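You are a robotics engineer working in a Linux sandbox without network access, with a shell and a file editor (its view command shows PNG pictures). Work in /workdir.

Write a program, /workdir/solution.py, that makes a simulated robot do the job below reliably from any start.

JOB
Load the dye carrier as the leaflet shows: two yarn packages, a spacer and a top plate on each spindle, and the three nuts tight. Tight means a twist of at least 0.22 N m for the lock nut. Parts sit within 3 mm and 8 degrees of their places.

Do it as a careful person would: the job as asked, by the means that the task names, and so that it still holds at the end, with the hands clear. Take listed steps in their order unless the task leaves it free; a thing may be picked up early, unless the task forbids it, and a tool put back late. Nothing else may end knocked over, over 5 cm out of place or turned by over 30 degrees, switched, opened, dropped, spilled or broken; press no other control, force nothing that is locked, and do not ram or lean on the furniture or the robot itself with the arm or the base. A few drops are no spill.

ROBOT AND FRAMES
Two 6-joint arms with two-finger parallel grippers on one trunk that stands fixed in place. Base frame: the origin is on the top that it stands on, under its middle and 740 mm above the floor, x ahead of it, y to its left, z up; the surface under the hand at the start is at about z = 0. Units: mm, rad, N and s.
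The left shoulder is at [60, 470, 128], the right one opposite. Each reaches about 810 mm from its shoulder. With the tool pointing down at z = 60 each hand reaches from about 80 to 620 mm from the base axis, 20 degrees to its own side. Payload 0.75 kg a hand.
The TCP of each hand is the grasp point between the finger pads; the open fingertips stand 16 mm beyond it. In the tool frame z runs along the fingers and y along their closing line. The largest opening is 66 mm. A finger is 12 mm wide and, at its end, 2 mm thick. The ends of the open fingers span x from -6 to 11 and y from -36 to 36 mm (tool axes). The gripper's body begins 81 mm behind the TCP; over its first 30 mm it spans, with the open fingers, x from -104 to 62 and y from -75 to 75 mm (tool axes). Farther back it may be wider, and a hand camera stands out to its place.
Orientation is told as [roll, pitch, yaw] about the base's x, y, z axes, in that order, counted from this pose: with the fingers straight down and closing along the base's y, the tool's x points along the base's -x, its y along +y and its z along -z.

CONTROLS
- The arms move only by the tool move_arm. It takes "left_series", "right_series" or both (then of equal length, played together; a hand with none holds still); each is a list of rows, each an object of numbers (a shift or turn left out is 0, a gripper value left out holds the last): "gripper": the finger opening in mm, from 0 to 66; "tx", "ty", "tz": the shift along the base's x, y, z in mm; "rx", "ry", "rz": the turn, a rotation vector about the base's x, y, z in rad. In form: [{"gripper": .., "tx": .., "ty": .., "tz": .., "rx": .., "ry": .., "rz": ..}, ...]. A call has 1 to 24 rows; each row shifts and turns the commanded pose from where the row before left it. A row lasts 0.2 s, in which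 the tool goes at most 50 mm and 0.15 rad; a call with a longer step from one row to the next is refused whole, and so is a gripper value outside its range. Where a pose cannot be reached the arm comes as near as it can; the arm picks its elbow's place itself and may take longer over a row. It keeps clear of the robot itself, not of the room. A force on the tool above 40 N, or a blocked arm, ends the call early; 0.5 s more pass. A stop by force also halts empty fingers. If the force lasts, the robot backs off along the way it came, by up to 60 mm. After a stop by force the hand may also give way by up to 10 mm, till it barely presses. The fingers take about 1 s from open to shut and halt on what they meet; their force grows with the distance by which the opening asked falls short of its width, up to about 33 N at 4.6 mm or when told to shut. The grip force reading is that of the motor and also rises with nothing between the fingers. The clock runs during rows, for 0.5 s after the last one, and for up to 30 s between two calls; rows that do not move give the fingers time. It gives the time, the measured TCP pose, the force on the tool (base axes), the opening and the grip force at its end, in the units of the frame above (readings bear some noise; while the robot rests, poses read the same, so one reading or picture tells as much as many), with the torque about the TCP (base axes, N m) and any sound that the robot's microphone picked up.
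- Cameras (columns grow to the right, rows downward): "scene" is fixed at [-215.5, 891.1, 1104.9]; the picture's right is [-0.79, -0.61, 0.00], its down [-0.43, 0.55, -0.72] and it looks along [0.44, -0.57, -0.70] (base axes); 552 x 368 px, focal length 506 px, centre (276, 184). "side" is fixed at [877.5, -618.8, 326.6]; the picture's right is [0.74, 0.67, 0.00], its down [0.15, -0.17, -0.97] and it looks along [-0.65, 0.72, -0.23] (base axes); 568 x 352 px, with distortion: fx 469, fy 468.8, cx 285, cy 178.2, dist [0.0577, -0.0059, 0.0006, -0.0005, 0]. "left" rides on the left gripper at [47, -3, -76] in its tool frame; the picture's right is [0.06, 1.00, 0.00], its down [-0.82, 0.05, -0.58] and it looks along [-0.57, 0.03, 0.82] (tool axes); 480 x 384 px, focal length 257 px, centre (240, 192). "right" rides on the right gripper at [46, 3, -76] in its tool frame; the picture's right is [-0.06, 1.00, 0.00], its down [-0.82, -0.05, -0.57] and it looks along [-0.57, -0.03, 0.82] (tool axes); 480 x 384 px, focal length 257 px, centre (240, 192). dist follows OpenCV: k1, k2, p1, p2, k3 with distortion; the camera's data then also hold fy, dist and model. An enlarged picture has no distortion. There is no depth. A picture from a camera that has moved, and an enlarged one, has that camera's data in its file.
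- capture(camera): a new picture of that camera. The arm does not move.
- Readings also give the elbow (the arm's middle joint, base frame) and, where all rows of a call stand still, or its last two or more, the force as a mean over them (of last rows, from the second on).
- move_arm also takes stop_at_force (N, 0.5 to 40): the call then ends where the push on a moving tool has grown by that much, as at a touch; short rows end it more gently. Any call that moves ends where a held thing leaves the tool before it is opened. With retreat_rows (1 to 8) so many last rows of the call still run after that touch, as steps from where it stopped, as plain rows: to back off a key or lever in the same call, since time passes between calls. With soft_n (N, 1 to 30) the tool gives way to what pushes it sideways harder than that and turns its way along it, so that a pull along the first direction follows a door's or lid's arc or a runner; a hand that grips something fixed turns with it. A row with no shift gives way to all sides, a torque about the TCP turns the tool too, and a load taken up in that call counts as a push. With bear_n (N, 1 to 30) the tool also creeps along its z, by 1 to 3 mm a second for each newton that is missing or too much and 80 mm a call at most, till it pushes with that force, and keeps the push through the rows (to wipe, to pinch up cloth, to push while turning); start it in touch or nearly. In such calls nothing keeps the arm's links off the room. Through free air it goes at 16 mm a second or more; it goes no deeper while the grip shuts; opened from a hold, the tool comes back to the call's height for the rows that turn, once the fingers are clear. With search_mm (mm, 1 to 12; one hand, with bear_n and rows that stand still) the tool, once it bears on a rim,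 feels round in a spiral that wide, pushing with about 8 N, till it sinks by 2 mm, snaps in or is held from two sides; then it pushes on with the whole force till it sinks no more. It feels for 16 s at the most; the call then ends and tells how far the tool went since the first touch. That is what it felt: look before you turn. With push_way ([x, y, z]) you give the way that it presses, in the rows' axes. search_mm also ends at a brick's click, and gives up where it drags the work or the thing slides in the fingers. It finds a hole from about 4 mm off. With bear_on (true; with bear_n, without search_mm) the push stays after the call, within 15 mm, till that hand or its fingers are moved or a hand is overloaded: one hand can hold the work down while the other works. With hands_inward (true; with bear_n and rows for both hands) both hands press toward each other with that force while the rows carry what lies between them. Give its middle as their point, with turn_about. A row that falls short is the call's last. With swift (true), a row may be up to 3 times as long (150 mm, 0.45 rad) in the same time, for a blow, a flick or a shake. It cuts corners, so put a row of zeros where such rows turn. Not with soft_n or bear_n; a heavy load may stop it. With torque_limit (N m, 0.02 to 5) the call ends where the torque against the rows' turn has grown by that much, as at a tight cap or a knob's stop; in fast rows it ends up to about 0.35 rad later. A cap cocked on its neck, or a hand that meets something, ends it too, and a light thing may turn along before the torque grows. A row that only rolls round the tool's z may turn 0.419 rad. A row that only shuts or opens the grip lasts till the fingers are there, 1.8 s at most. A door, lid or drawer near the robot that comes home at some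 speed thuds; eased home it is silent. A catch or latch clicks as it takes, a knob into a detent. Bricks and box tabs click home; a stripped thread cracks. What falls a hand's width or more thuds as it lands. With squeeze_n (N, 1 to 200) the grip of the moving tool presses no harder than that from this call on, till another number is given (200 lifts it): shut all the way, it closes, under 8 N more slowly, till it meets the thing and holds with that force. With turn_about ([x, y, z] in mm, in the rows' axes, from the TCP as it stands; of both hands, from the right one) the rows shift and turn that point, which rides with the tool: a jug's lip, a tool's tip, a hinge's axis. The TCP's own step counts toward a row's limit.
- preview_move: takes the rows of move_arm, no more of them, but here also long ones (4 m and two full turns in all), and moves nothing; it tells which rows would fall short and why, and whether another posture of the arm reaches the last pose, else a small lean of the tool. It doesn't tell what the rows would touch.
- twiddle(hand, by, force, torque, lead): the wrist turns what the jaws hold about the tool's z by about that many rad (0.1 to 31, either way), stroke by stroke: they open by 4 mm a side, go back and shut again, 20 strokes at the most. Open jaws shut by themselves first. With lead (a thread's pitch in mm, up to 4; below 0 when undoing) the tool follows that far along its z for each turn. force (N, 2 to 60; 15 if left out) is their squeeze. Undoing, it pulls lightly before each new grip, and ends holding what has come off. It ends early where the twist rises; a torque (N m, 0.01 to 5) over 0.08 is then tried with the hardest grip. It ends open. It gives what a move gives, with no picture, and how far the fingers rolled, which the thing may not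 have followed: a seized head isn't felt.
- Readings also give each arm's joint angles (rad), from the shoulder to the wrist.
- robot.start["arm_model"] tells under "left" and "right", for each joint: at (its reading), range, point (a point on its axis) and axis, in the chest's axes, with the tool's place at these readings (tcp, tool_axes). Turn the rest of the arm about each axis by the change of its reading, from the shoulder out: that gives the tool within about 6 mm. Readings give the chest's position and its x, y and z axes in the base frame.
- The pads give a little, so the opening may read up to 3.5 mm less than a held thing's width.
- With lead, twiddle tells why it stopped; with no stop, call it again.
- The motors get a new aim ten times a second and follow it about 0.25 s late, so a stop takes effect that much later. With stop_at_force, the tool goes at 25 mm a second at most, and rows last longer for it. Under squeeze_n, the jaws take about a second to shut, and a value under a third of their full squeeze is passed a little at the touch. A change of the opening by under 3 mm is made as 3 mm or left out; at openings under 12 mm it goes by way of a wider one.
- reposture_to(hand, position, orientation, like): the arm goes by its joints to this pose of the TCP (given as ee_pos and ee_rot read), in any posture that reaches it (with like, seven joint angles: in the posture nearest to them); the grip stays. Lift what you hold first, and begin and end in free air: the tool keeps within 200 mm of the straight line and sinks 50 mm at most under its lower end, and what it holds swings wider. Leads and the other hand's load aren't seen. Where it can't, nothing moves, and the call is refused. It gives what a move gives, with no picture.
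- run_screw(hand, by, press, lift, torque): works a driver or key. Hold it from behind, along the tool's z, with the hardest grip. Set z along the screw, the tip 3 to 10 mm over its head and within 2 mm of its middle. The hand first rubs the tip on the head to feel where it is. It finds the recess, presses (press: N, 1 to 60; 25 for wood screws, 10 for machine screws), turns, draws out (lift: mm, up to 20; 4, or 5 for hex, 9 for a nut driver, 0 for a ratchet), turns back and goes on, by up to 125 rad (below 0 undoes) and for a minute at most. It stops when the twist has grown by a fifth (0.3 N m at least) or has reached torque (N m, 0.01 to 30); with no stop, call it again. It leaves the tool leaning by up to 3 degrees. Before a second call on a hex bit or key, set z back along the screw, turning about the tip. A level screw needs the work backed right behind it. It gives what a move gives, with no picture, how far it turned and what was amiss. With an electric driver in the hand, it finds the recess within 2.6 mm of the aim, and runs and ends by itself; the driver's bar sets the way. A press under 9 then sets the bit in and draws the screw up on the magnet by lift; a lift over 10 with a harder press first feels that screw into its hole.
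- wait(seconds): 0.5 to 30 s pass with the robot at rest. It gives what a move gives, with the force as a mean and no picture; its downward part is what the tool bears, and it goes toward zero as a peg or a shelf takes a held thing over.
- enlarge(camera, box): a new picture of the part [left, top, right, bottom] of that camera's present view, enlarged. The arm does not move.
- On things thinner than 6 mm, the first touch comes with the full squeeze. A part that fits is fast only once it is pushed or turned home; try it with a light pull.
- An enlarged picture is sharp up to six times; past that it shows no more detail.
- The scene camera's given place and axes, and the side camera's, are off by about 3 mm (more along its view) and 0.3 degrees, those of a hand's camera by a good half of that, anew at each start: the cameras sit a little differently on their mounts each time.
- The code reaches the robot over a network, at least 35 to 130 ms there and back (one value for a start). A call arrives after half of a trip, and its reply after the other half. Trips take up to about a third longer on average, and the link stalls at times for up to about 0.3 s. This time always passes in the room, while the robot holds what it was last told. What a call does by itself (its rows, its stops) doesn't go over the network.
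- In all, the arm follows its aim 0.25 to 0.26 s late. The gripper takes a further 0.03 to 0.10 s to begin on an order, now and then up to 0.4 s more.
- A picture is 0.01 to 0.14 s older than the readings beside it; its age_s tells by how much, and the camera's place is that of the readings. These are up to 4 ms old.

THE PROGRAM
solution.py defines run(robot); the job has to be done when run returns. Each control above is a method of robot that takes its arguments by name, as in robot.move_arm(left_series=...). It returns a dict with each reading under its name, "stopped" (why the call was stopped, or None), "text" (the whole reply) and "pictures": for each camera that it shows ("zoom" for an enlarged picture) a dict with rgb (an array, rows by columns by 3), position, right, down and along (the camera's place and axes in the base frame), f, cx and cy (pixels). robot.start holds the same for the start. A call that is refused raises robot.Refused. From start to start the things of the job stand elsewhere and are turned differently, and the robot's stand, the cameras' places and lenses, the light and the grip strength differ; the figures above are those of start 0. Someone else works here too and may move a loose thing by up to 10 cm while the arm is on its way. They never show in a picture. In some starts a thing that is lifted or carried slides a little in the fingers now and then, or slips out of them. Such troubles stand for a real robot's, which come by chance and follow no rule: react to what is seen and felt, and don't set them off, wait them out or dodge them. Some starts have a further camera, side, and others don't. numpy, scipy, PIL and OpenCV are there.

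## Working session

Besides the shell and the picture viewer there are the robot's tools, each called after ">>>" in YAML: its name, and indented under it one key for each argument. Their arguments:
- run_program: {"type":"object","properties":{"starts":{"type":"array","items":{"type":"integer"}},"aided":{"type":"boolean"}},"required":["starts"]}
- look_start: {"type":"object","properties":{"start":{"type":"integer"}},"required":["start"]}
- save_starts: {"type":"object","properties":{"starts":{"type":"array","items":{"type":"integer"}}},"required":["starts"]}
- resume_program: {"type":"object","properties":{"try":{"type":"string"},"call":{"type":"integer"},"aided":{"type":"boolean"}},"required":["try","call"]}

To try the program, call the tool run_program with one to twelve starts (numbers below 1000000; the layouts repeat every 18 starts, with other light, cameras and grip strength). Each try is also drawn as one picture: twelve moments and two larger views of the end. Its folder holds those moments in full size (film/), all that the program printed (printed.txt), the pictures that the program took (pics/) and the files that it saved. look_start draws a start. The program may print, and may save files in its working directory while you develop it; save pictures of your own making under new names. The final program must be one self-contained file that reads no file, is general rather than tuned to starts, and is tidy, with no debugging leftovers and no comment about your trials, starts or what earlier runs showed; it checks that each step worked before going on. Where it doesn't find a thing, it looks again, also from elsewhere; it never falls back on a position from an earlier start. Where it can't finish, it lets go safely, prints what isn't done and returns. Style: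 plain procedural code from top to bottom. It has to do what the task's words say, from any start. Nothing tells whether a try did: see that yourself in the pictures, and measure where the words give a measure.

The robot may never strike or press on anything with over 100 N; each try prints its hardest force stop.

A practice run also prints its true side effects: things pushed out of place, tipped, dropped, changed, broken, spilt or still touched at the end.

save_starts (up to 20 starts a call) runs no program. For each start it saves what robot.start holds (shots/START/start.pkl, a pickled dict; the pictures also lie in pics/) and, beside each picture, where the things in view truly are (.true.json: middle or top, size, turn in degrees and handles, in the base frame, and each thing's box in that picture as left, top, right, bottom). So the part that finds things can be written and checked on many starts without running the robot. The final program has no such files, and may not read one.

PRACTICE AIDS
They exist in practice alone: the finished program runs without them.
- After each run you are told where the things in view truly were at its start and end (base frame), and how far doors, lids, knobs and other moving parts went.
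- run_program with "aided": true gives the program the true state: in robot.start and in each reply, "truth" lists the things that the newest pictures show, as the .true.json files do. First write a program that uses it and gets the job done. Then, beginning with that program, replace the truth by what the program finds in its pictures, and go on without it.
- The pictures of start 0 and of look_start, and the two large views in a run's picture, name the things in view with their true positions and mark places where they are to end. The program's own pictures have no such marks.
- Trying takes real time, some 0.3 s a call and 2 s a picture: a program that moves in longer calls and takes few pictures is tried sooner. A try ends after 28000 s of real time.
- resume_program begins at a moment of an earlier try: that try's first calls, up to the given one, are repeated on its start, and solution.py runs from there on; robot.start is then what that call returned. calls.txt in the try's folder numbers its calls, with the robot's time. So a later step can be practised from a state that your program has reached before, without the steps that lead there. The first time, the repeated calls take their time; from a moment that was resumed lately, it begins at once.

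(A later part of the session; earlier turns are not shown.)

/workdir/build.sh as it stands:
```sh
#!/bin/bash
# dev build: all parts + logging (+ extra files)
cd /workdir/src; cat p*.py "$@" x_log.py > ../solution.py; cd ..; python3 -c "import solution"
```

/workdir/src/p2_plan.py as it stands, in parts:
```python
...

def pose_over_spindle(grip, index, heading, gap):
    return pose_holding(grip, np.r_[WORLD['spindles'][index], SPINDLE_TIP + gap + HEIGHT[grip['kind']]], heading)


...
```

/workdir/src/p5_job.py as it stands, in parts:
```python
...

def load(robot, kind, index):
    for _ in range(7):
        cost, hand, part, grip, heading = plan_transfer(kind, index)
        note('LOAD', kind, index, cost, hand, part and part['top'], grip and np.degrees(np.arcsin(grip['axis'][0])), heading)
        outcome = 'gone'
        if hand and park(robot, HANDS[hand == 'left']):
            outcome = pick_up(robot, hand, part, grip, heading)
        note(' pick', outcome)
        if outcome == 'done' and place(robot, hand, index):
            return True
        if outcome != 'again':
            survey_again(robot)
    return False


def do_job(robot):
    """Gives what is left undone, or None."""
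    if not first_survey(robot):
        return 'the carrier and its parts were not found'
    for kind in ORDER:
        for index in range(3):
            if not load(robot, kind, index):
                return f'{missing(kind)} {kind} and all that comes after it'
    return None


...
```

```bash
cd /workdir; cat src/p3_vision.py
```

```text
# ---------------------------------------------------------------- pictures

BLURS = (8.0, 4.0, 2.0, 1.0)


def make_view(hand, picture):
    """A hand camera's picture with the arm's state, the pixels free of the fingers and its edges."""
    arm = ARM[hand]
    tcp, axes = forward(hand, arm['joints'])[:2]
    given = Rotation.from_matrix(np.c_[picture['right'], picture['down'], picture['along']]).as_matrix()
    view = {'hand': hand, 'joints': arm['joints'].copy(), 'slack': arm['slack'], 'jitter': np.zeros(6),
            'mount': (axes.T @ (picture['position'] - tcp), axes.T @ given),
            'rgb': np.asarray(picture['rgb'], np.float32), 'f': picture['f'],
            'centre': np.array([picture['cx'], picture['cy']]) - 0.5}
    view['free'] = np.ones(view['rgb'].shape[:2], np.float32)
    fingers = (finger_points(arm['opening']) - view['mount'][0]) @ view['mount'][1]
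    for points in (fingers[0::2], fingers[1::2]):
        points = points[points[:, 2] > 8]
        pixels = view['centre'] + view['f'] * points[:, :2] / points[:, 2:]
        cv2.fillConvexPoly(view['free'], cv2.convexHull(pixels.astype(np.int32)), 0)
    view['edges'] = edge_fields(view['rgb'], view['free'])
    place_camera(view)
    return view


def place_camera(view):
    """Set the camera's true place and axes from the arm's present calibration."""
    arm = ARM[view['hand']]
    q = view['joints'] + view['jitter'] + arm['offsets'] - [arm['backlash'] * view['slack'], 0, 0, 0, 0, 0]
    tcp, axes = view['tool'] = forward(view['hand'], q)[:2]
    view['eye'] = tcp + axes @ (view['mount'][0] + arm['mount'][:3])
    view['axes'] = axes @ view['mount'][1] @ turn(arm['mount'][3:])


def project(view, points):
    local = (points - view['eye']) @ view['axes']
    return view['centre'] + view['f'] * local[..., :2] / np.maximum(local[..., 2:], 1e-3)


def point_at_height(view, pixel, height):
    ray = view['axes'] @ np.r_[(pixel - view['centre']) / view['f'], 1]
    return view['eye'] + ray * (height - view['eye'][2]) / ray[2]


def sample(image, pixels):
    pixels = np.clip(pixels, -9, 9000).astype(np.float32)
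    return cv2.remap(image, pixels if pixels.ndim == 3 else pixels[None], None, cv2.INTER_LINEAR)


def edge_fields(rgb, free):
    """Thinned colour edges as vectors of their doubled angle, blurred from coarse to fine."""
    smooth = cv2.GaussianBlur(rgb, (0, 0), 0.8)
    dx, dy = (cv2.Scharr(smooth, -1, *way) / 32 for way in ((1, 0), (0, 1)))
    cos, sin = (dx * dx - dy * dy).mean(axis=2), 2 * (dx * dy).mean(axis=2)
    power = np.hypot(cos, sin) + 1e-6
    angle = np.arctan2(sin, cos) / 2
    pixels = np.dstack(np.indices(power.shape)[::-1])
    across = np.dstack([np.cos(angle), np.sin(angle)])
    ridge = (power >= sample(power, pixels + across)) & (power > sample(power, pixels - across))
    strength = np.sqrt(power)
    weight = ridge * free * strength / (strength + 2 + 3 * np.median(strength))
    field = np.dstack([cos, sin]) * (weight / power)[..., None]
    return {blur: cv2.GaussianBlur(field, (0, 0), blur) * np.float32(2.5 * blur) for blur in BLURS}


# ---------------------------------------------------------------- fitting shapes to edges
# A shape is a list of upright tubes (x, y, bore, radius, low, high) and of circles (x, y, z, radius).

PROFILE = {
    'cotton': [(12.5, 0.3, 4), (24, 4, 56), (27, 7, 53)],
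    'polyester': [(12.5, 0.3, 4), (24, 4, 40), (27, 7, 37)],
    'spacer': [(23, 0.5, 9.5)],
    'plate': [(11.85, 0.3, 11), (25, 11, 12.5)],
    'nut': [(14.5, 0.5, 10)],
}
BORE = {'cotton': 6.5, 'polyester': 6.5, 'spacer': 6.5, 'plate': 6.5, 'nut': 5.4}
CHAMFER = {'cotton': 1.2, 'polyester': 1.2, 'spacer': 1.0, 'plate': 0.5, 'nut': 0.85}
RIM = ([(0, 0, -1, CARRIER_RADIUS, 4, 24)], [])
WASHER = ([(0, 0, -1, 14, -3, 0), (0, 0, -1, 6, 0, 20)], [(0, 0, -7, 26)])
TIP = ([(0, 0, -1, 5, -23, -1)], [(0, 0, 0, 4)])


def part_shape(kind, x=0, y=0, z=0):
    bore, chamfer = BORE[kind], CHAMFER[kind]
    tubes = [(x, y, bore, radius, z - low, z - high) for radius, high, low in PROFILE[kind]]
    return tubes, [(x, y, z, bore + chamfer), (x, y, z - chamfer, bore), (x, y, z + chamfer - HEIGHT[kind], bore)]


def spindle_offsets(yaw):
    return circle(np.zeros(3), UP, SPINDLE_CIRCLE, 3) @ about_z(yaw).T


def joined(shapes):
    return [tube for shape in shapes for tube in shape[0]], [ring for shape in shapes for ring in shape[1]]


def spindle_shape(stack, x=0, y=0):
    bare = ([(x, y, -1, 14, 28, 31), (x, y, -1, 6, 31, 157), (x, y, -1, 5, 157, SPINDLE_TIP - 1)],
            [(x, y, 24, 26), (x, y, SPINDLE_TIP, 4)])
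    return joined([bare] + [part_shape(kind, x, y, SEATED_TOP[kind]) for kind in stack])


def carrier_shape():
    return joined([RIM] + [spindle_shape(stack, x, y) for (x, y, _), stack in zip(spindle_offsets(0), WORLD['stacks'])])


def unhidden(points, eye, tubes):
    """Which points can be seen from the eye past all the tubes."""
    seen = np.ones(len(points), bool)
    rays = eye - points
    for x, y, bore, radius, low, high in tubes:
        shares = np.clip(np.sort((np.array([low, high]) - points[:, 2:]) / (rays[:, 2:] + 1e-9), axis=1), 0, 1)
        start = points[:, :2] - (x, y)
        nearest = -(start * rays[:, :2]).sum(axis=1) / ((rays[:, :2] ** 2).sum(axis=1) + 1e-9)
        apart = [np.hypot(*(start + share[:, None] * rays[:, :2]).T)
                 for share in (np.clip(nearest, *shares.T), *shares.T)]
        seen &= ~((shares[:, 1] > shares[:, 0] + 1e-4) & (apart[0] < radius - 0.02)
                  & (np.maximum(*apart[1:]) > bore + 0.02))
    return seen


def outline(shape, eye):
    """Points and directions of the shape's edges that can be seen from the eye, in the shape's frame."""
    tubes, circles = shape
    points, ways = [], []
    for x, y, z, radius in circles + [(x, y, z, radius) for x, y, _, radius, *ends in tubes for z in ends]:
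        rim = circle(np.zeros(3), UP, 1, int(10 * np.sqrt(radius)))
        points.append((x, y, z) + radius * rim)
        ways.append(np.cross(UP, rim))
    for x, y, _, radius, low, high in tubes:
        away, count = norm(eye[:2] - (x, y)), int((high - low) / 4)
        if away > radius and count:
            for side in (-1, 1):
                angle = np.arctan2(eye[1] - y, eye[0] - x) + side * np.arccos(radius / away)
                foot = (x, y, 0) + radius * about_z(angle)[:, 0]
                points.append(foot + np.linspace(low, high, count + 2)[1:-1, None] * UP)
                ways.append(np.tile(UP, (count, 1)))
    points, ways = np.vstack(points), np.vstack(ways)
    seen = unhidden(points, eye, tubes)
    return points[seen], ways[seen]


def edge_match(views, shape, place, frame, steps, blur):
    """The summed edge strength along the shape for each step (shift, turn), its points in sight and in all."""
    total, in_sight, count = np.zeros(len(steps)), 0, 0
    turns = Rotation.from_rotvec(steps[:, 3:]).as_matrix() @ frame
    middle = steps.mean(axis=0)
    for view in views:
        points, ways = outline(shape, (view['eye'] - place - middle[:3]) @ turn(middle[3:]) @ frame)
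        to_camera = (turns.transpose(0, 2, 1) @ view['axes']).astype(np.float32)
        local = points.astype(np.float32) @ to_camera + ((place + steps[:, None, :3] - view['eye']) @ view['axes'])
        flat = local[..., :2] / np.maximum(local[..., 2:], 1)
        pixels = view['centre'] + view['f'] * flat
        way = ways @ to_camera.mean(axis=0)
        way = way[:, :2] - flat.mean(axis=0) * way[:, 2:]
        angle = 2 * np.arctan2(way[:, 1], way[:, 0])
        field = sample(view['edges'][blur], pixels)
        total -= field[..., 0] @ np.cos(angle) + field[..., 1] @ np.sin(angle)
        in_sight += sample(view['free'], pixels.mean(axis=0)).sum()
        count += len(points)
    return total, in_sight, count


def fit_shape(views, shape, place, frame, spread, count=240):
    """Search about a pose, `spread` wide in each of its six numbers, for the best match with the edges.

    Gives the place, the frame, the mean edge strength of the points in sight and their share of all.
    """
    spread = np.asarray(spread, float)
    reach = max(norm(spread[:2]) * view['f'] / norm(place - view['eye']) for view in views)
    random = np.random.default_rng(0)
    mean, root = np.zeros(6), np.eye(6)
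    for blur in [blur for blur in BLURS if blur < max(reach / 2, 2.1)]:
        for _ in range(4):
            draws = random.standard_normal((count // 2, 6)) @ root.T
            draws = mean + np.vstack([draws, -draws])
            score = edge_match(views, shape, place, frame, draws * spread, blur)[0]
            best = draws[np.argsort(0.3 * (draws ** 2).sum(axis=1) - score)[:count // 10]]
            root = np.linalg.cholesky((best - mean).T @ (best - mean) / len(best) + 0.05 * root @ root.T)
            mean = best.mean(axis=0)
    step = mean * spread
    score, in_sight, points = edge_match(views, shape, place, frame, step[None], BLURS[-1])
    return place + step[:3], turn(step[3:]) @ frame, score[0] / max(in_sight, 1), in_sight / max(points, 1)


def fit_part(views, kind, top, axis=UP, shift=3.0, rise=3.0, lean=0.12, count=240):
    spread = [shift, shift, rise, lean, lean, 0]
    top, frame, quality, in_sight = fit_shape(views, part_shape(kind), top, turn_onto(UP, axis), spread, count)
    return {'kind': kind, 'top': top, 'axis': frame[:, 2], 'quality': quality, 'in_sight': in_sight}


# ---------------------------------------------------------------- finding parts by colour

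def ramp(value, low, high):
    return np.clip((value - low) / (high - low), 0, 1)


def colour_rings(view, kind):
    """What a part looks like from above, as (likeness of each pixel, inner radius, outer radius)."""
    red, green, blue = view['rgb'].transpose(2, 0, 1) / 255
    light = view['rgb'].max(axis=2) / 255
    is_red = ramp((red - np.maximum(green, blue)) / (light + 0.08), 0.2, 0.35)
    is_blue = ramp((blue - np.maximum(red, green)) / (light + 0.08), 0.15, 0.3)
    is_pale = ramp(red, 0.3, 0.45) * (1 - is_blue)
    if kind == 'cotton':
        return [(is_red, 7, 12), (is_pale * (1 - is_red), 15, 23)]
    if kind == 'polyester':
        return [(is_blue, 7, 12), (is_pale, 15, 23)]
    if kind == 'spacer':
        is_dark = (1 - ramp(light, 0.42, 0.55)) * (1 - is_blue) * (1 - ramp(green - red, 0.05, 0.1))
        return [(is_dark, 9, 21), (np.maximum(is_blue, ramp(light, 0.35, 0.5)), 26, 31)]
    is_hole = np.maximum(is_blue, ramp(cv2.dilate(light, np.ones((15, 15))) - light, 0.08, 0.2))
    is_gold = ramp((np.minimum(red, 1.25 * green) - blue) / (light + 0.08), 0.3, 0.45)
    if kind == 'plate':
        is_metal = is_pale * (1 - is_red) * (1 - is_gold)
        return [(is_metal, 8, 11), (is_metal, 12, 19), (is_hole, 0, 4)]
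    is_gold = np.maximum(is_gold, ramp(green, 0.95, 0.99))
    return [(is_gold, 7, 13), (1 - is_gold, 18, 22)]


def colour_candidates(view, kind):
    """Places in the work area where the colours fit a part that stands on a tray or on the table."""
    cell = 1.5
    grid = np.stack(np.broadcast_arrays(np.arange(20, 600, cell)[:, None], np.arange(-560, 560, cell),
                                        HEIGHT[kind] + TRAY_FLOOR - 1), axis=-1)
    pixels = project(view, grid)
    free, likeness = sample(view['free'], pixels), 1
    for image, inner, outer in colour_rings(view, kind):
        half = int(outer / cell) + 1
        radii = cell * np.hypot(*np.mgrid[-half:half + 1, -half:half + 1])
        ring = ((radii >= inner) & (radii <= outer)).astype(np.float32)
        ring /= ring.sum()
        likeness *= (cv2.filter2D(sample(image, pixels) * free, -1, ring)
                     / np.maximum(cv2.filter2D(free, -1, ring), 0.7))
    likeness = cv2.GaussianBlur(likeness, (0, 0), 1)
    found = []
    while likeness.max() > 0.62 and len(found) < 12:
        i, j = np.unravel_index(likeness.argmax(), likeness.shape)
        found.append(grid[i, j])
        cv2.circle(likeness, (int(j), int(i)), 16, 0, -1)
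    return found


def sight_parts(view):
    """The loose parts in a picture, as sightings (view, kind, pixel of the top's middle)."""
    fits = [fit_part([view], kind, top, shift=2, rise=6, count=120)
            for kind in ORDER if missing(kind) for top in colour_candidates(view, kind)]
    return [(view, part['kind'], project(view, part['top']))
            for part in fits if part['quality'] > 0.38 and part['in_sight'] > 0.6]


def missing(kind):
    return sum(kind not in stack for stack in WORLD['stacks'])


def find_carrier(views, yaws):
    """Search the work area for the carrier's rim, then among `yaws` for its turn: (middle, yaw, quality)."""
    spindle = spindle_shape(min(WORLD['stacks'], key=len))
    steps = np.array([(x, y, 0, 0, 0, 0) for x in range(-220, 221, 4) for y in range(-180, 181, 4)], float)
    around = np.array([320.0, 20.0, 0.0])
    score = edge_match(views, RIM, around, np.eye(3), steps, 2.0)[0]
    fits = []
    for _ in range(2):
        step = steps[score.argmax()]
        score[np.abs(steps - step).max(axis=1) < 20] = -np.inf
        feet = np.pad(np.vstack([spindle_offsets(yaw) for yaw in yaws]), ((0, 0), (0, 3)))
        match = edge_match(views, spindle, around + step[:3], np.eye(3), feet, 2.0)[0].reshape(-1, 3).sum(axis=1)
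        fits.append(fit_carrier(views, around + step[:3], yaws[match.argmax()]))
    return max(fits, key=lambda fit: fit[2])


def fit_carrier(views, middle, yaw, shift=3.0):
    middle, frame, quality, in_sight = fit_shape(views, carrier_shape(), middle, about_z(yaw),
                                                 [shift, shift, 0, 0, 0, shift / 70], 120)
    return middle, yaw + turn_vector(frame @ about_z(-yaw))[2], quality * min(in_sight * len(views) / 0.3, 1)


# ---------------------------------------------------------------- calibration
# The joints' true zeros, the waist's backlash and the cameras' mounts are found from the way the
# same things lie in pictures taken from different postures.

CALIBRATION_SPREAD = np.r_[[0.04] * 6, [2.0] * 3, [0.004] * 3, 0.005]


def apply_calibration(numbers, views):
    for arm, own in zip(ARM.values(), numbers[:26].reshape(2, 13) * CALIBRATION_SPREAD):
        arm['offsets'], arm['mount'], arm['backlash'] = own[:6], own[6:12], own[12]
    for view in views:
        place_camera(view)


def softened(errors):
    """Residuals whose squares grow only with the logarithm, so that a false match does little harm."""
    size = (errors ** 2).sum(axis=-1, keepdims=True) / 6 + 1e-12
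    return (errors * np.sqrt(np.log1p(size) / size)).ravel()


def sighted_place(sighting):
    view, kind, pixel = sighting
    return point_at_height(view, pixel, HEIGHT[kind] + TRAY_FLOOR)


def matching_pairs(first, second):
    """Pairs of sightings of the same parts in two pictures, by the shift that matches the most."""
    pairs = [(a, b) for a in first for b in second if a[1] == b[1]]
    shifts = np.array([sighted_place(a) - sighted_place(b) for a, b in pairs]).reshape(-1, 3)
    groups = [np.linalg.norm(shifts - shift, axis=1) < 14 for shift in shifts]
    worth = [group.sum() - (norm(shift) / 45) ** 2 for group, shift in zip(groups, shifts)]
    if not pairs or max(worth) < 1.5:
        return []
    return [pair for pair, agrees in zip(pairs, groups[np.argmax(worth)]) if agrees]


def clusters(sightings):
    """Sightings grouped by part, the best attested first."""
    groups = []
    for sighting in sightings:
        for group in groups:
            if group[0][1] == sighting[1] and norm(sighted_place(group[0]) - sighted_place(sighting)) < 20:
                group.append(sighting)
                break
        else:
            groups.append([sighting])
    return sorted(groups, key=len, reverse=True)


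def align_views(views, seen):
    """A first calibration that makes the pictures agree on where the parts stand."""
    pairs = [pair for i, first in enumerate(seen) for second in seen[:i] for pair in matching_pairs(first, second)]
    sightings = {id(sighting): sighting for pair in pairs for sighting in pair}

    def residuals(numbers, scale):
        apply_calibration(numbers, views)
        places = {key: sighted_place(sighting) for key, sighting in sightings.items()}
        return np.r_[numbers, softened(np.array([places[id(a)] - places[id(b)] for a, b in pairs]) / scale)]

    numbers = np.zeros(26)
    for scale in (15, 4):
        numbers = least_squares(residuals, numbers, args=(scale,), max_nfev=8).x
    apply_calibration(numbers, views)
    return numbers


def carrier_marks(middle, yaw):
    """The middles of the three washers, then the three spindle tips."""
    return np.vstack([middle + spindle_offsets(yaw) + height * UP for height in (SEATED_TOP['washer'], SPINDLE_TIP)])


def sight_carrier_marks(view, middle, yaw):
    found = []
    for index, mark in enumerate(carrier_marks(middle, yaw)):
        if sample(view['free'], project(view, mark[None])).min() == 1:
            shape = WASHER if index < 3 else TIP
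            place, _, quality, in_sight = fit_shape([view], shape, mark, np.eye(3), [2, 2, 0, 0, 0, 0], 80)
            if quality > 0.3 and in_sight > 0.7:
                found.append((view, index, project(view, place)))
    return found


def adjust_bundle(numbers, views, groups, carrier, marks):
    """Fit the calibration, the parts' places and the carrier's to all sightings together."""
    heights = np.array([HEIGHT[group[0][1]] + TRAY_FLOOR for group in groups])
    rows = [(view, 6 + index, pixel) for index, group in enumerate(groups) for view, _, pixel in group] + marks
    per_view = [(view, [row[1] for row in rows if row[0] is view],
                 np.array([row[2] for row in rows if row[0] is view]).reshape(-1, 2)) for view in views]

    def residuals(unknown, scale):
        apply_calibration(unknown, views)
        tops = unknown[29:].reshape(-1, 3)
        places = np.vstack([carrier_marks(np.r_[unknown[26:28], 0], unknown[28]), tops])
        errors = np.vstack([project(view, places[indices]) - pixels for view, indices, pixels in per_view])
        return np.r_[unknown[:26], softened(errors / scale), softened((tops[:, 2:] - heights[:, None]) / (2 * scale))]

    tops = [np.median([sighted_place(sighting) for sighting in group], axis=0) for group in groups]
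    unknown = np.r_[numbers, carrier[0][:2], carrier[1], np.ravel(tops)]
    for scale in (1.5, 0.3):
        unknown = least_squares(residuals, unknown, args=(scale,), max_nfev=12).x
    apply_calibration(unknown, views)
    return unknown[:26], (np.r_[unknown[26:28], 0], unknown[28])


def calibrate(views, seen):
    """Calibrate both arms on the survey's pictures. Gives the carrier's middle and yaw, or None."""
    if sum(map(len, seen)) < 20:
        return None
    numbers, carrier, marks = align_views(views, seen), (np.zeros(3), 0), []
    for stage in range(3):
        groups = [group for group in clusters(sum(seen, [])) if len(group) > 1]
        if stage == 1:
            carrier = find_carrier(views, np.radians(np.arange(0, 120, 2)))
            if carrier[2] < 0.2:
                return None
        if stage:
            marks = [mark for view in views for mark in sight_carrier_marks(view, *carrier[:2])]
        numbers, carrier = adjust_bundle(numbers, views, groups, carrier, marks)
    return carrier
```

```bash
cd /workdir; cat src/p4_measure.py src/x_log.py dv.py rd.py t_first.py reach.py
```

```text
# ---------------------------------------------------------------- keeping track of things

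def look(robot, hand, box=None):
    if box is None:
        return make_view(hand, robot.capture(camera=hand)['pictures'][hand])
    return make_view(hand, robot.enlarge(camera=hand, box=box)['pictures']['zoom'])


def settle(robot):
    take_readings(robot.wait(seconds=0.5))


def in_sight(view, point):
    return sample(view['free'], project(view, point[None])).min() == 1


def set_carrier(middle, yaw):
    WORLD['carrier'] = (middle, yaw)
    WORLD['spindles'] = (middle + spindle_offsets(yaw))[:, :2]


def map_loose_parts(views, seen):
    """Keep the best attested parts of each kind, as many as the carrier still lacks."""
    found = []
    for group in clusters(sum(seen, [])):
        top = np.median([sighted_place(sighting) for sighting in group], axis=0)
        if norm((top - WORLD['carrier'][0])[:2]) > CARRIER_RADIUS:
            part = fit_part([view for view in views if in_sight(view, top)] or [group[0][0]], group[0][1], top, rise=4)
            found.append((part['quality'] * min(len(group), 3), part))
            note('  seen', part['kind'], len(group), part['top'], part['axis'], part['quality'])
    ranked = [part for _, part in sorted(found, key=lambda entry: -entry[0]) if part['quality'] > 0.3]
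    WORLD['loose'] = [part for kind in ORDER
                      for part in [part for part in ranked if part['kind'] == kind][:missing(kind)]]


def map_table(views):
    """Note where the cloth lies, as obstacles, and which spots of the table are bare."""
    grid = np.stack(np.broadcast_arrays(np.arange(60, 600, 15.0)[:, None], np.arange(-660, 660, 15), 10), axis=-1)
    looks = cloth = tray = 0
    for view in views:
        red, green, blue = view['rgb'].transpose(2, 0, 1)
        pixels = project(view, grid)
        looks += sample(view['free'], pixels)
        cloth += sample(view['free'] * ((green > 1.4 * red + 5) & (green > 0.85 * blue)), pixels)
        tray += sample(view['free'] * (blue > 1.3 * np.maximum(red, green)), pixels)
    cloth, tray = cloth > 0.6 * looks + 0.1, tray > 0.4 * looks + 0.1
    WORLD['clutter'] = [(x, y, 15, 60) for x, y, _ in grid[cloth]]
    WORLD['bare'] = grid[cv2.erode(np.uint8((looks > 0.9) & ~cloth & ~tray), np.ones((7, 7))) > 0][:, :2]


def colour_fits(view, part):
    image, _, outer = colour_rings(view, part['kind'])[0]
    pixels = project(view, circle(part['top'], part['axis'], min(outer - 1, 17), 36))
    free = sample(view['free'], pixels)
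    return (sample(image, pixels) * free).sum() > 0.5 * max(free.sum(), 8)


def refit(views, part, shifts, least_quality):
    """The part as the pictures show it near where it is expected, or None."""
    fit = max((fit_part(views, part['kind'], part['top'], part['axis'], shift, shift, 0.02 + 0.025 * shift)
               for shift in shifts), key=lambda fit: fit['quality'])
    note('  refit', part['kind'], fit['top'] - part['top'], fit['axis'], fit['quality'], colour_fits(views[-1], fit))
    return fit if fit['quality'] > least_quality and colour_fits(views[-1], fit) else None


def held_part(hand, tool=None):
    """The part in the hand, placed in the base frame."""
    tcp, axes = tool or tool_pose(hand)
    held = ARM[hand]['held']
    return {'kind': held['kind'], 'top': tcp + axes @ held['top'], 'axis': axes @ held['axis']}


def held_bottom(hand):
    part = held_part(hand)
    return part['top'] - HEIGHT[part['kind']] * part['axis']


def measure_held(views, shifts=(1.5, 5)):
    """Find how the part sits in the fingers now. False if it isn't seen there."""
    hand, (tcp, axes) = views[-1]['hand'], views[-1]['tool']
    fit = refit(views, held_part(hand, (tcp, axes)), shifts, 0.28)
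    if fit:
        ARM[hand]['held'].update(top=axes.T @ (fit['top'] - tcp), axis=axes.T @ fit['axis'])
    return bool(fit)


def tip_through_bore(view, index):
    """Where the spindle's tip is seen through the bore of the held part, or None."""
    part = held_part(view['hand'], view['tool'])
    window = view['free'].copy()
    for depth in (1, HEIGHT[part['kind']] - 1):
        rim = circle(part['top'] - depth * part['axis'], part['axis'], BORE[part['kind']] - 0.3, 40)
        window *= cv2.fillConvexPoly(np.zeros_like(window), np.round(project(view, rim)).astype(np.int32), 1)
    through = [dict(view, free=window, edges=edge_fields(view['rgb'], window))]
    below = [part_shape(kind, z=SEATED_TOP[kind] - SPINDLE_TIP) for kind in WORLD['stacks'][index][-1:]]
    expected = np.r_[WORLD['spindles'][index], SPINDLE_TIP]
    tip = fit_shape(through, joined([TIP] + below), expected, np.eye(3), [3, 3, 2, 0.005, 0.005, 0], 600)[0]
    rings = ([], [(0, 0, 0, 4), (0, 0, -1, 5)])
    _, _, quality, share = fit_shape(through, rings, tip, np.eye(3), [0.2, 0.2, 1, 0, 0, 0], 80)
    note('  tip', tip - expected, quality, share)
    return tip if quality > 0.3 and share > 0.25 else None


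import time, pickle, copy, traceback
np.set_printoptions(suppress=True,linewidth=250,precision=2)
class Log:
    def __init__(s,robot):
        s.r=robot; s.log=[('start',{},robot.start)]; s.start=robot.start; s.Refused=robot.Refused; s.t=0; s.states={}
    def __getattr__(s,n):
        def f(**k):
            r=getattr(s.r,n)(**k); s.log.append((n,k,r)); s.t=r.get('t') or s.t
            if n=='capture': s.states[len(s.log)-1]=copy.deepcopy((ARM,WORLD))
            return r
        return f
    def save(s):
        pickle.dump(s.log,open('log.pkl','wb'));pickle.dump(s.states,open('states.pkl','wb'))
LOG=[]
def note(*a):
    print('%3d %3.0f'%(len(LOG[0].log)-1,LOG[0].t) if LOG else '',*['%.2f'%x if isinstance(x,(float,np.floating)) else x for x in a],flush=True)
real_run=run
def run(robot):
    robot=Log(robot);LOG[:]=[robot]
    try: real_run(robot)
    except Exception: traceback.print_exc(file=__import__('sys').stdout)
    finally: robot.save();print('cpu',time.process_time())
import pickle,time,sys,glob
import numpy as np
from rd import load,sheet
src=''.join(open(f'/workdir/src/{f}').read() for f in sorted(__import__('os').listdir('/workdir/src')) if f.startswith('p'))
note=lambda *a:print(*a) if VERB else None
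VERB=0
exec(compile(src,'all','exec'),globals())
np.set_printoptions(suppress=True,linewidth=200,precision=2)
NAMES={'cotton':'cotton','spacer':'spacer','polyester':'polyester','plate':'top plate','nut':'nut'}
SURV=['011_start18']+[f'012_start{s}' for s in (19,20,21,22,23,25,26,28)]
SURV2=[f'013_start{s}' for s in (20,21,22,28)]
def replay(run,cal=None,only=None):
    L=load(run);st=L[0][2];views=[]
    for h in HANDS:
        set_up_arm(st,h)
        if cal: ARM[h].update(cal[h])
    WORLD.update(stacks=[[],[],[]],loose=[],spindles=None,clutter=[],bare=[],surveys=0)
    truth=st.get('truth')
    for i,(n,k,r) in enumerate(L):
        if 'left_joint angles' in r: take_readings(r)
        truth=r.get('truth',truth)
        if only is not None and i not in only: continue
        for c,p in r.get('pictures',{}).items():
            h=k.get('camera',c)
            if h in HANDS:
                v=make_view(h,p);v['call']=i;v['truth']=truth;v['opening']=ARM[h]['opening'];views.append(v)
    return views
def alltruth(views):
    d={}
    for v in views:
        for t in v['truth'] or []: d[(t['name'],tuple(t['centre']))]=t
    return list(d.values())
def tops(T,kind): return np.array([np.array(t['centre'])+[0,0,HEIGHT[kind]/2] for t in T if NAMES[kind] in t['name']])
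def overlay(v,shape,place,frame,im=None,s=1,col=(0,255,0)):
    if im is None: im=cv2.resize(v['rgb'],None,fx=s,fy=s,interpolation=cv2.INTER_CUBIC).clip(0,255).astype(np.uint8)
    P,_=outline(shape,(v['eye']-place)@frame)
    for u in (project(v,P@frame.T+place)+.5)*s-.5:
        if abs(u).max()<5000: cv2.circle(im,tuple(int(x) for x in np.round(u*16)),12,col,-1,cv2.LINE_AA,4)
    return im
def crop(im,u,h):
    return cv2.getRectSubPix(im,(2*h,2*h),(float(u[0]),float(u[1])))
import pickle,sys
import numpy as np
from PIL import Image
def load(run): return pickle.load(open(f'runs/{run}/log.pkl','rb'))
def sheet(ims,name,cols=4,scale=1.0):
    ims=[Image.fromarray(np.asarray(i).astype('uint8')) if not isinstance(i,Image.Image) else i for i in ims]
    if scale!=1: ims=[i.resize((int(i.width*scale),int(i.height*scale)),Image.LANCZOS) for i in ims]
    w=max(i.width for i in ims);h=max(i.height for i in ims)
    W=Image.new('RGB',(w*cols,h*((len(ims)+cols-1)//cols)))
    for k,i in enumerate(ims): W.paste(i,((k%cols)*w,(k//cols)*h))
    W.save(f'v/{name}.png')
import dv
from dv import *
dv.VERB=1
V=replay('013_start21');t0=time.time()
seen=[sight_parts(v) for v in V];print(time.time()-t0);car=calibrate(V,seen);print(time.time()-t0);set_carrier(*car);map_loose_parts(V,seen);map_table(V);print(len(WORLD['clutter']),len(WORLD['bare']),time.time()-t0)
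for k in ORDER:
    t0=time.time();p=plan_transfer(k,0);print(k,p[0],p[1],p[4],time.time()-t0)
im=np.zeros((700,1400,3),np.uint8)
for x,y in WORLD['bare']: cv2.circle(im,(int(700-y),int(700-x)),4,(200,200,200),-1)
for x,y,r,t in obstacles(): cv2.circle(im,(int(700-y),int(700-x)),int(r),(0,255,0),1)
sheet([im],'s',1,.6)
import json,glob,numpy as np
def things(s):
    seen={}
    for f in glob.glob(f'shots/{s}/pics/*.true.json'):
        for t in json.load(open(f))['things']: seen[(t['name'],tuple(t['centre']))]=t
    return list(seen.values())
def tilt(d,z,L=600):
    for t in range(0,90):
        a=np.radians(t)
        if np.hypot(d-200*np.sin(a),z+200*np.cos(a)-128)<=L: return t
    return 99
if __name__=='__main__':
  for s in range(18):
    c=[t for t in things(s) if 'carrier' in t['name']][0]
    o=''
    for a in (90,210,330):
        p=np.array(c['centre'][:2])+58*np.array([np.cos(np.radians(a+c['yaw'])),np.sin(np.radians(a+c['yaw']))])
        dl,dr=np.hypot(*(p-(60,470))),np.hypot(*(p-(60,-470)))
        o+=' | (%3d,%4d) L%3d %2d/%2d R%3d %2d/%2d'%(*p,dl,tilt(dl,198),tilt(dl,235),dr,tilt(dr,198),tilt(dr,205))
    print('%2d'%s,o)
```

```bash
cd /workdir; sed -i 's/^def load(robot, kind, index)/def load_part(robot, kind, index)/; s/if not load(robot, kind, index)/if not load_part(robot, kind, index)/' src/p5_job.py
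sed -i 's/def pose_over_spindle(grip, index, heading, gap)/def pose_over_spindle(grip, index, heading, height)/; s/SPINDLE_TIP + gap + HEIGHT/SPINDLE_TIP + height + HEIGHT/' src/p2_plan.py
sed -i 's/^def in_sight(view, point)/def shows(view, point)/; s/if in_sight(view, top)/if shows(view, top)/' src/p4_measure.py
./build.sh; python3 -m pyflakes solution.py 2>/dev/null | head; time OMP_NUM_THREADS=1 OPENBLAS_NUM_THREADS=1 python3 t_first.py
```

```text
43.87140345573425
67.43151879310608
  seen spacer 7 [ 291.22 -281.74   15.35] [ 0.01 -0.01  1.  ] 0.6675452184373655
  seen cotton 7 [280.93 298.83  65.4 ] [ 0. -0.  1.] 0.6039796135380412
  seen spacer 6 [ 336.42 -209.18   15.21] [-0.01  0.01  1.  ] 0.6893933745532451
  seen polyester 6 [281.7  215.94  49.56] [0.   0.01 1.  ] 0.6027695715105325
  seen polyester 6 [369.36 353.36  49.28] [-0.01 -0.01  1.  ] 0.6031941741603909
  seen cotton 5 [401.58 216.65  64.63] [-0.  0.  1.] 0.6090303789762297
  seen nut 5 [ 184.5  -383.44   15.4 ] [0.05 0.02 1.  ] 0.5913937607772815
  seen nut 5 [ 254.64 -209.89   20.91] [ 0.09 -0.13  0.99] 0.6346678742064634
  seen spacer 4 [ 335.84 -129.27   15.77] [-0.01  0.    1.  ] 0.693992423341819
  seen plate 4 [ 419.03 -208.53   18.71] [0.03 0.01 1.  ] 0.6427812286568977
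  seen cotton 4 [440.98 400.02  65.86] [-0.06 -0.09  0.99] 0.5618910344502744
  seen plate 4 [ 419.75 -288.72   18.48] [ 0.03 -0.01  1.  ] 0.6632967935693374
  seen nut 4 [ 254.07 -129.87   21.24] [-0.01  0.04  1.  ] 0.6283761632992327
  seen polyester 4 [285.4  458.75  45.06] [ 0.01 -0.01  1.  ] 0.6043080438648685
  seen plate 3 [ 418.21 -128.45   18.94] [0.02 0.02 1.  ] 0.6586573843828862
  seen plate 1 [ 336.51 -209.41   19.73] [-0.02 -0.05  1.  ] 0.390680445222124
  seen plate 1 [ 335.84 -130.03   18.15] [-0.04 -0.13  0.99] 0.38662020170207817
  seen plate 1 [285.48 458.47  44.51] [ 0.02 -0.23  0.97] 0.5727171848260576
143 1410 74.14960956573486
cotton 13.395716131649957 left 4.974188368183839 12.0209321975708
spacer 9.98309060511188 right 1.5707963267948966 6.059042930603027
polyester 4.106612603684727 left 5.6286868376817125 3.7191009521484375
plate 3.984115279792644 right 0.2617993877991494 2.272148847579956
nut 4.469106709167917 right 0.39269908169872414 2.0221080780029297
real	1m43.394s
user	1m41.148s
sys	0m3.600s
```

View /workdir/v/s.png

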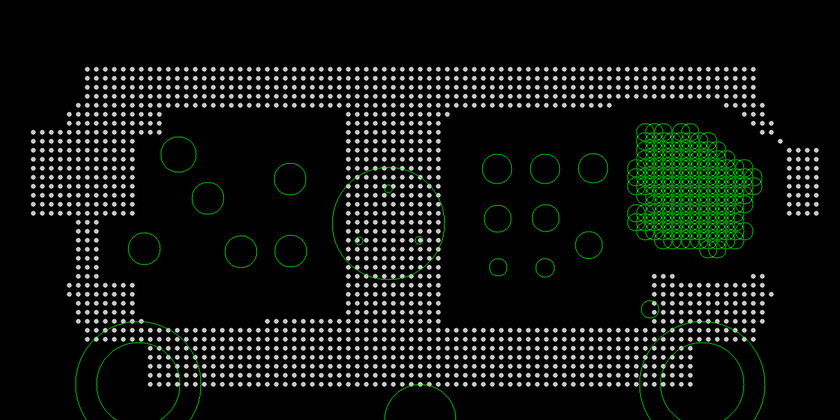

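View /workdir/start0/pics/000_scene.png

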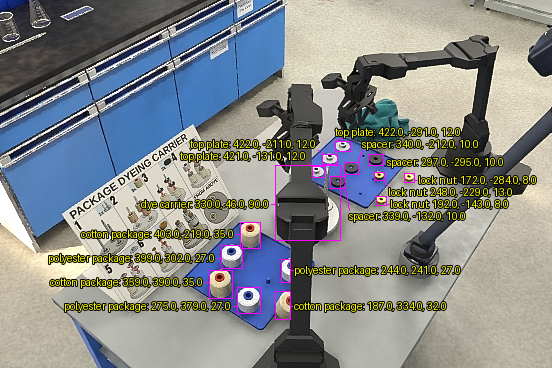

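>>> run_program:
  starts: [18]
  aided: true

```text
start 18: the program ran to its end; ended at 1262 s after 882 calls; force stops 0; side effects: none; picture: runs/014_start18/film.png
truly, at the start (base frame, mm): dye carrier middle [330.0, 46.0, 90.0], turned -82.0 degrees; cotton package middle [359.0, 390.0, 35.0], turned -17.0 degrees; spacer middle [339.0, -132.0, 10.0], turned -89.0 degrees; polyester package middle [275.0, 379.0, 27.0], turned -87.0 degrees; top plate middle [421.0, -131.0, 12.0], turned -89.0 degrees; cotton package middle [187.0, 334.0, 32.0], turned 99.0 degrees; spacer middle [340.0, -212.0, 10.0], turned -89.0 degrees; polyester package middle [399.0, 302.0, 27.0], turned -87.0 degrees; top plate middle [422.0, -211.0, 12.0], turned -89.0 degrees; cotton package middle [403.0, 219.0, 35.0], turned -87.0 degrees; spacer middle [297.0, -295.0, 10.0], turned -120.0 degrees; polyester package middle [244.0, 241.0, 27.0], turned -84.0 degrees; top plate middle [422.0, -291.0, 12.0], turned -89.0 degrees; lock nut middle [248.0, -229.0, 13.0], turned -41.0 degrees; lock nut middle [192.0, -143.0, 8.0], turned 43.0 degrees; lock nut middle [172.0, -284.0, 8.0], turned 53.0 degrees
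truly, at the end (base frame, mm): dye carrier middle [322.0, 44.0, 90.0], turned -89.0 degrees; cotton package middle [292.0, 94.0, 62.0], turned -111.0 degrees; spacer middle [380.0, 45.0, 97.0], turned -132.0 degrees; polyester package middle [294.0, -7.0, 124.0], turned -155.0 degrees; top plate middle [379.0, 45.0, 153.0], turned -51.0 degrees; cotton package middle [293.0, -7.0, 62.0], turned 36.0 degrees; spacer middle [292.0, 94.0, 97.0], turned 42.0 degrees; polyester package middle [380.0, 45.0, 124.0], turned -83.0 degrees; top plate middle [291.0, 94.0, 153.0], turned -26.0 degrees; cotton package middle [380.0, 45.0, 62.0], turned -107.0 degrees; spacer middle [293.0, -7.0, 97.0], turned 36.0 degrees; polyester package middle [292.0, 93.0, 124.0], turned -124.0 degrees; top plate middle [294.0, -7.0, 153.0], turned 66.0 degrees; lock nut middle [380.0, 45.0, 176.0], turned 1.0 degrees; lock nut middle [294.0, -6.0, 176.0], turned -75.0 degrees; lock nut middle [292.0, 94.0, 176.0], turned -93.0 degrees
.03 0.1  1.  ] 0.52 True
809 1164   refit nut [-0.17 -0.35 -0.08] [0.02 0.12 0.99] 0.45 True
809 1164   tip [ 0.07 -1.95 -2.15] 0.27 0.50
809 1164 travel right 2 14.85
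811 1170 travel left 1 105.02
814 1172 travel left 1 109.15
817 1175 travel left 1 138.57
820 1177 travel left 1 108.05
823 1180 travel left 1 120.39
826 1183 travel left 1 98.97
829 1186 again [322.71  43.48   0.  ] 0.02 0.44
829 1186 travel left 1 98.55
830 1199  release 0.70 1.28 184
830 1199 travel right 1 17.04
833 1203   refit nut [-0.74  0.18  1.68] [0.02 0.13 0.99] 0.59 True
834 1203   refit nut [-0.18 -0.47  1.59] [-0.01  0.15  0.99] 0.54 True
834 1203   tip [-1.07  1.98 -2.15] 0.24 0.46
834 1203 travel right 2 14.47
836 1210 travel left 1 108.26
839 1212 travel left 1 119.78
842 1215 travel left 1 174.20
845 1218 travel left 1 111.15
848 1221 travel left 1 125.11
851 1224 travel left 1 102.67
854 1226 again [322.59  43.65   0.  ] 0.01 0.46
854 1226 travel left 1 103.26
855 1242  release 0.70 1.28 184
855 1242 travel right 1 16.60
858 1246   refit nut [ 0.59  1.13 -4.12] [-0.03 -0.04  1.  ] 0.53 True
859 1246   refit nut [-0.27 -0.53  0.67] [ 0.01 -0.08  1.  ] 0.51 True
859 1246   tip [-0.43  1.17 -1.15] 0.48 0.54
859 1246   miss [-0.33 -1.26 -0.51] 4.50
861 1248   refit nut [ 0.57 -0.33 -1.39] [0.   0.04 1.  ] 0.61 True
862 1248   refit nut [-0.11 -0.09  0.08] [0.01 0.02 1.  ] 0.59 True
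862 1248   tip [ 0.54 -0.27 -1.41] 0.62 0.52
862 1248   miss [-0.4  -2.06  2.87] 0.97
864 1250   refit nut [0.17 0.2  0.42] [0.01 0.01 1.  ] 0.62 True
865 1250   refit nut [-0.25 -0.13  0.06] [-0.  0.  1.] 0.60 True
865 1250   tip [-0.22 -0.34 -1.2 ] 0.68 0.56
865 1250   miss [-0.2  -1.27  8.26] 0.22
867 1252   refit nut [ 0.4   0.05 -1.09] [ 0. -0.  1.] 0.62 True
868 1252   refit nut [-0.24 -0.21  0.21] [-0.01 -0.    1.  ] 0.60 True
868 1252   tip [-0.   -0.05 -0.45] 0.65 0.45
868 1252   miss [-1.06  0.29  7.93] 0.39
870 1254   refit nut [-0.02  0.67  1.11] [0.   0.02 1.  ] 0.62 True
871 1254   refit nut [-0.13 -0.13 -0.26] [ 0. -0.  1.] 0.60 True
871 1254   tip [-0.04  0.18 -0.6 ] 0.69 0.50
871 1254   miss [-0.4  -0.18  7.21] 0.12
872 1256   entry [0.57 1.1  0.36] [0.  0.5 2.3]
873 1256   refit nut [-0.08  0.1  -2.32] [ 0.05 -0.04  1.  ] 0.63 True
873 1256   entry [-0.21  1.77 -1.93]
876 1258   carrier [0.03 0.61 0.  ] 0.75 0.50
876 1258   refit nut [-0.5   0.15 -1.49] [ 0.03 -0.04  1.  ] 0.66 True
876 1258 travel right 1 13.84
The carrier is loaded and the three nuts are tight.
cpu 489.411090439
```

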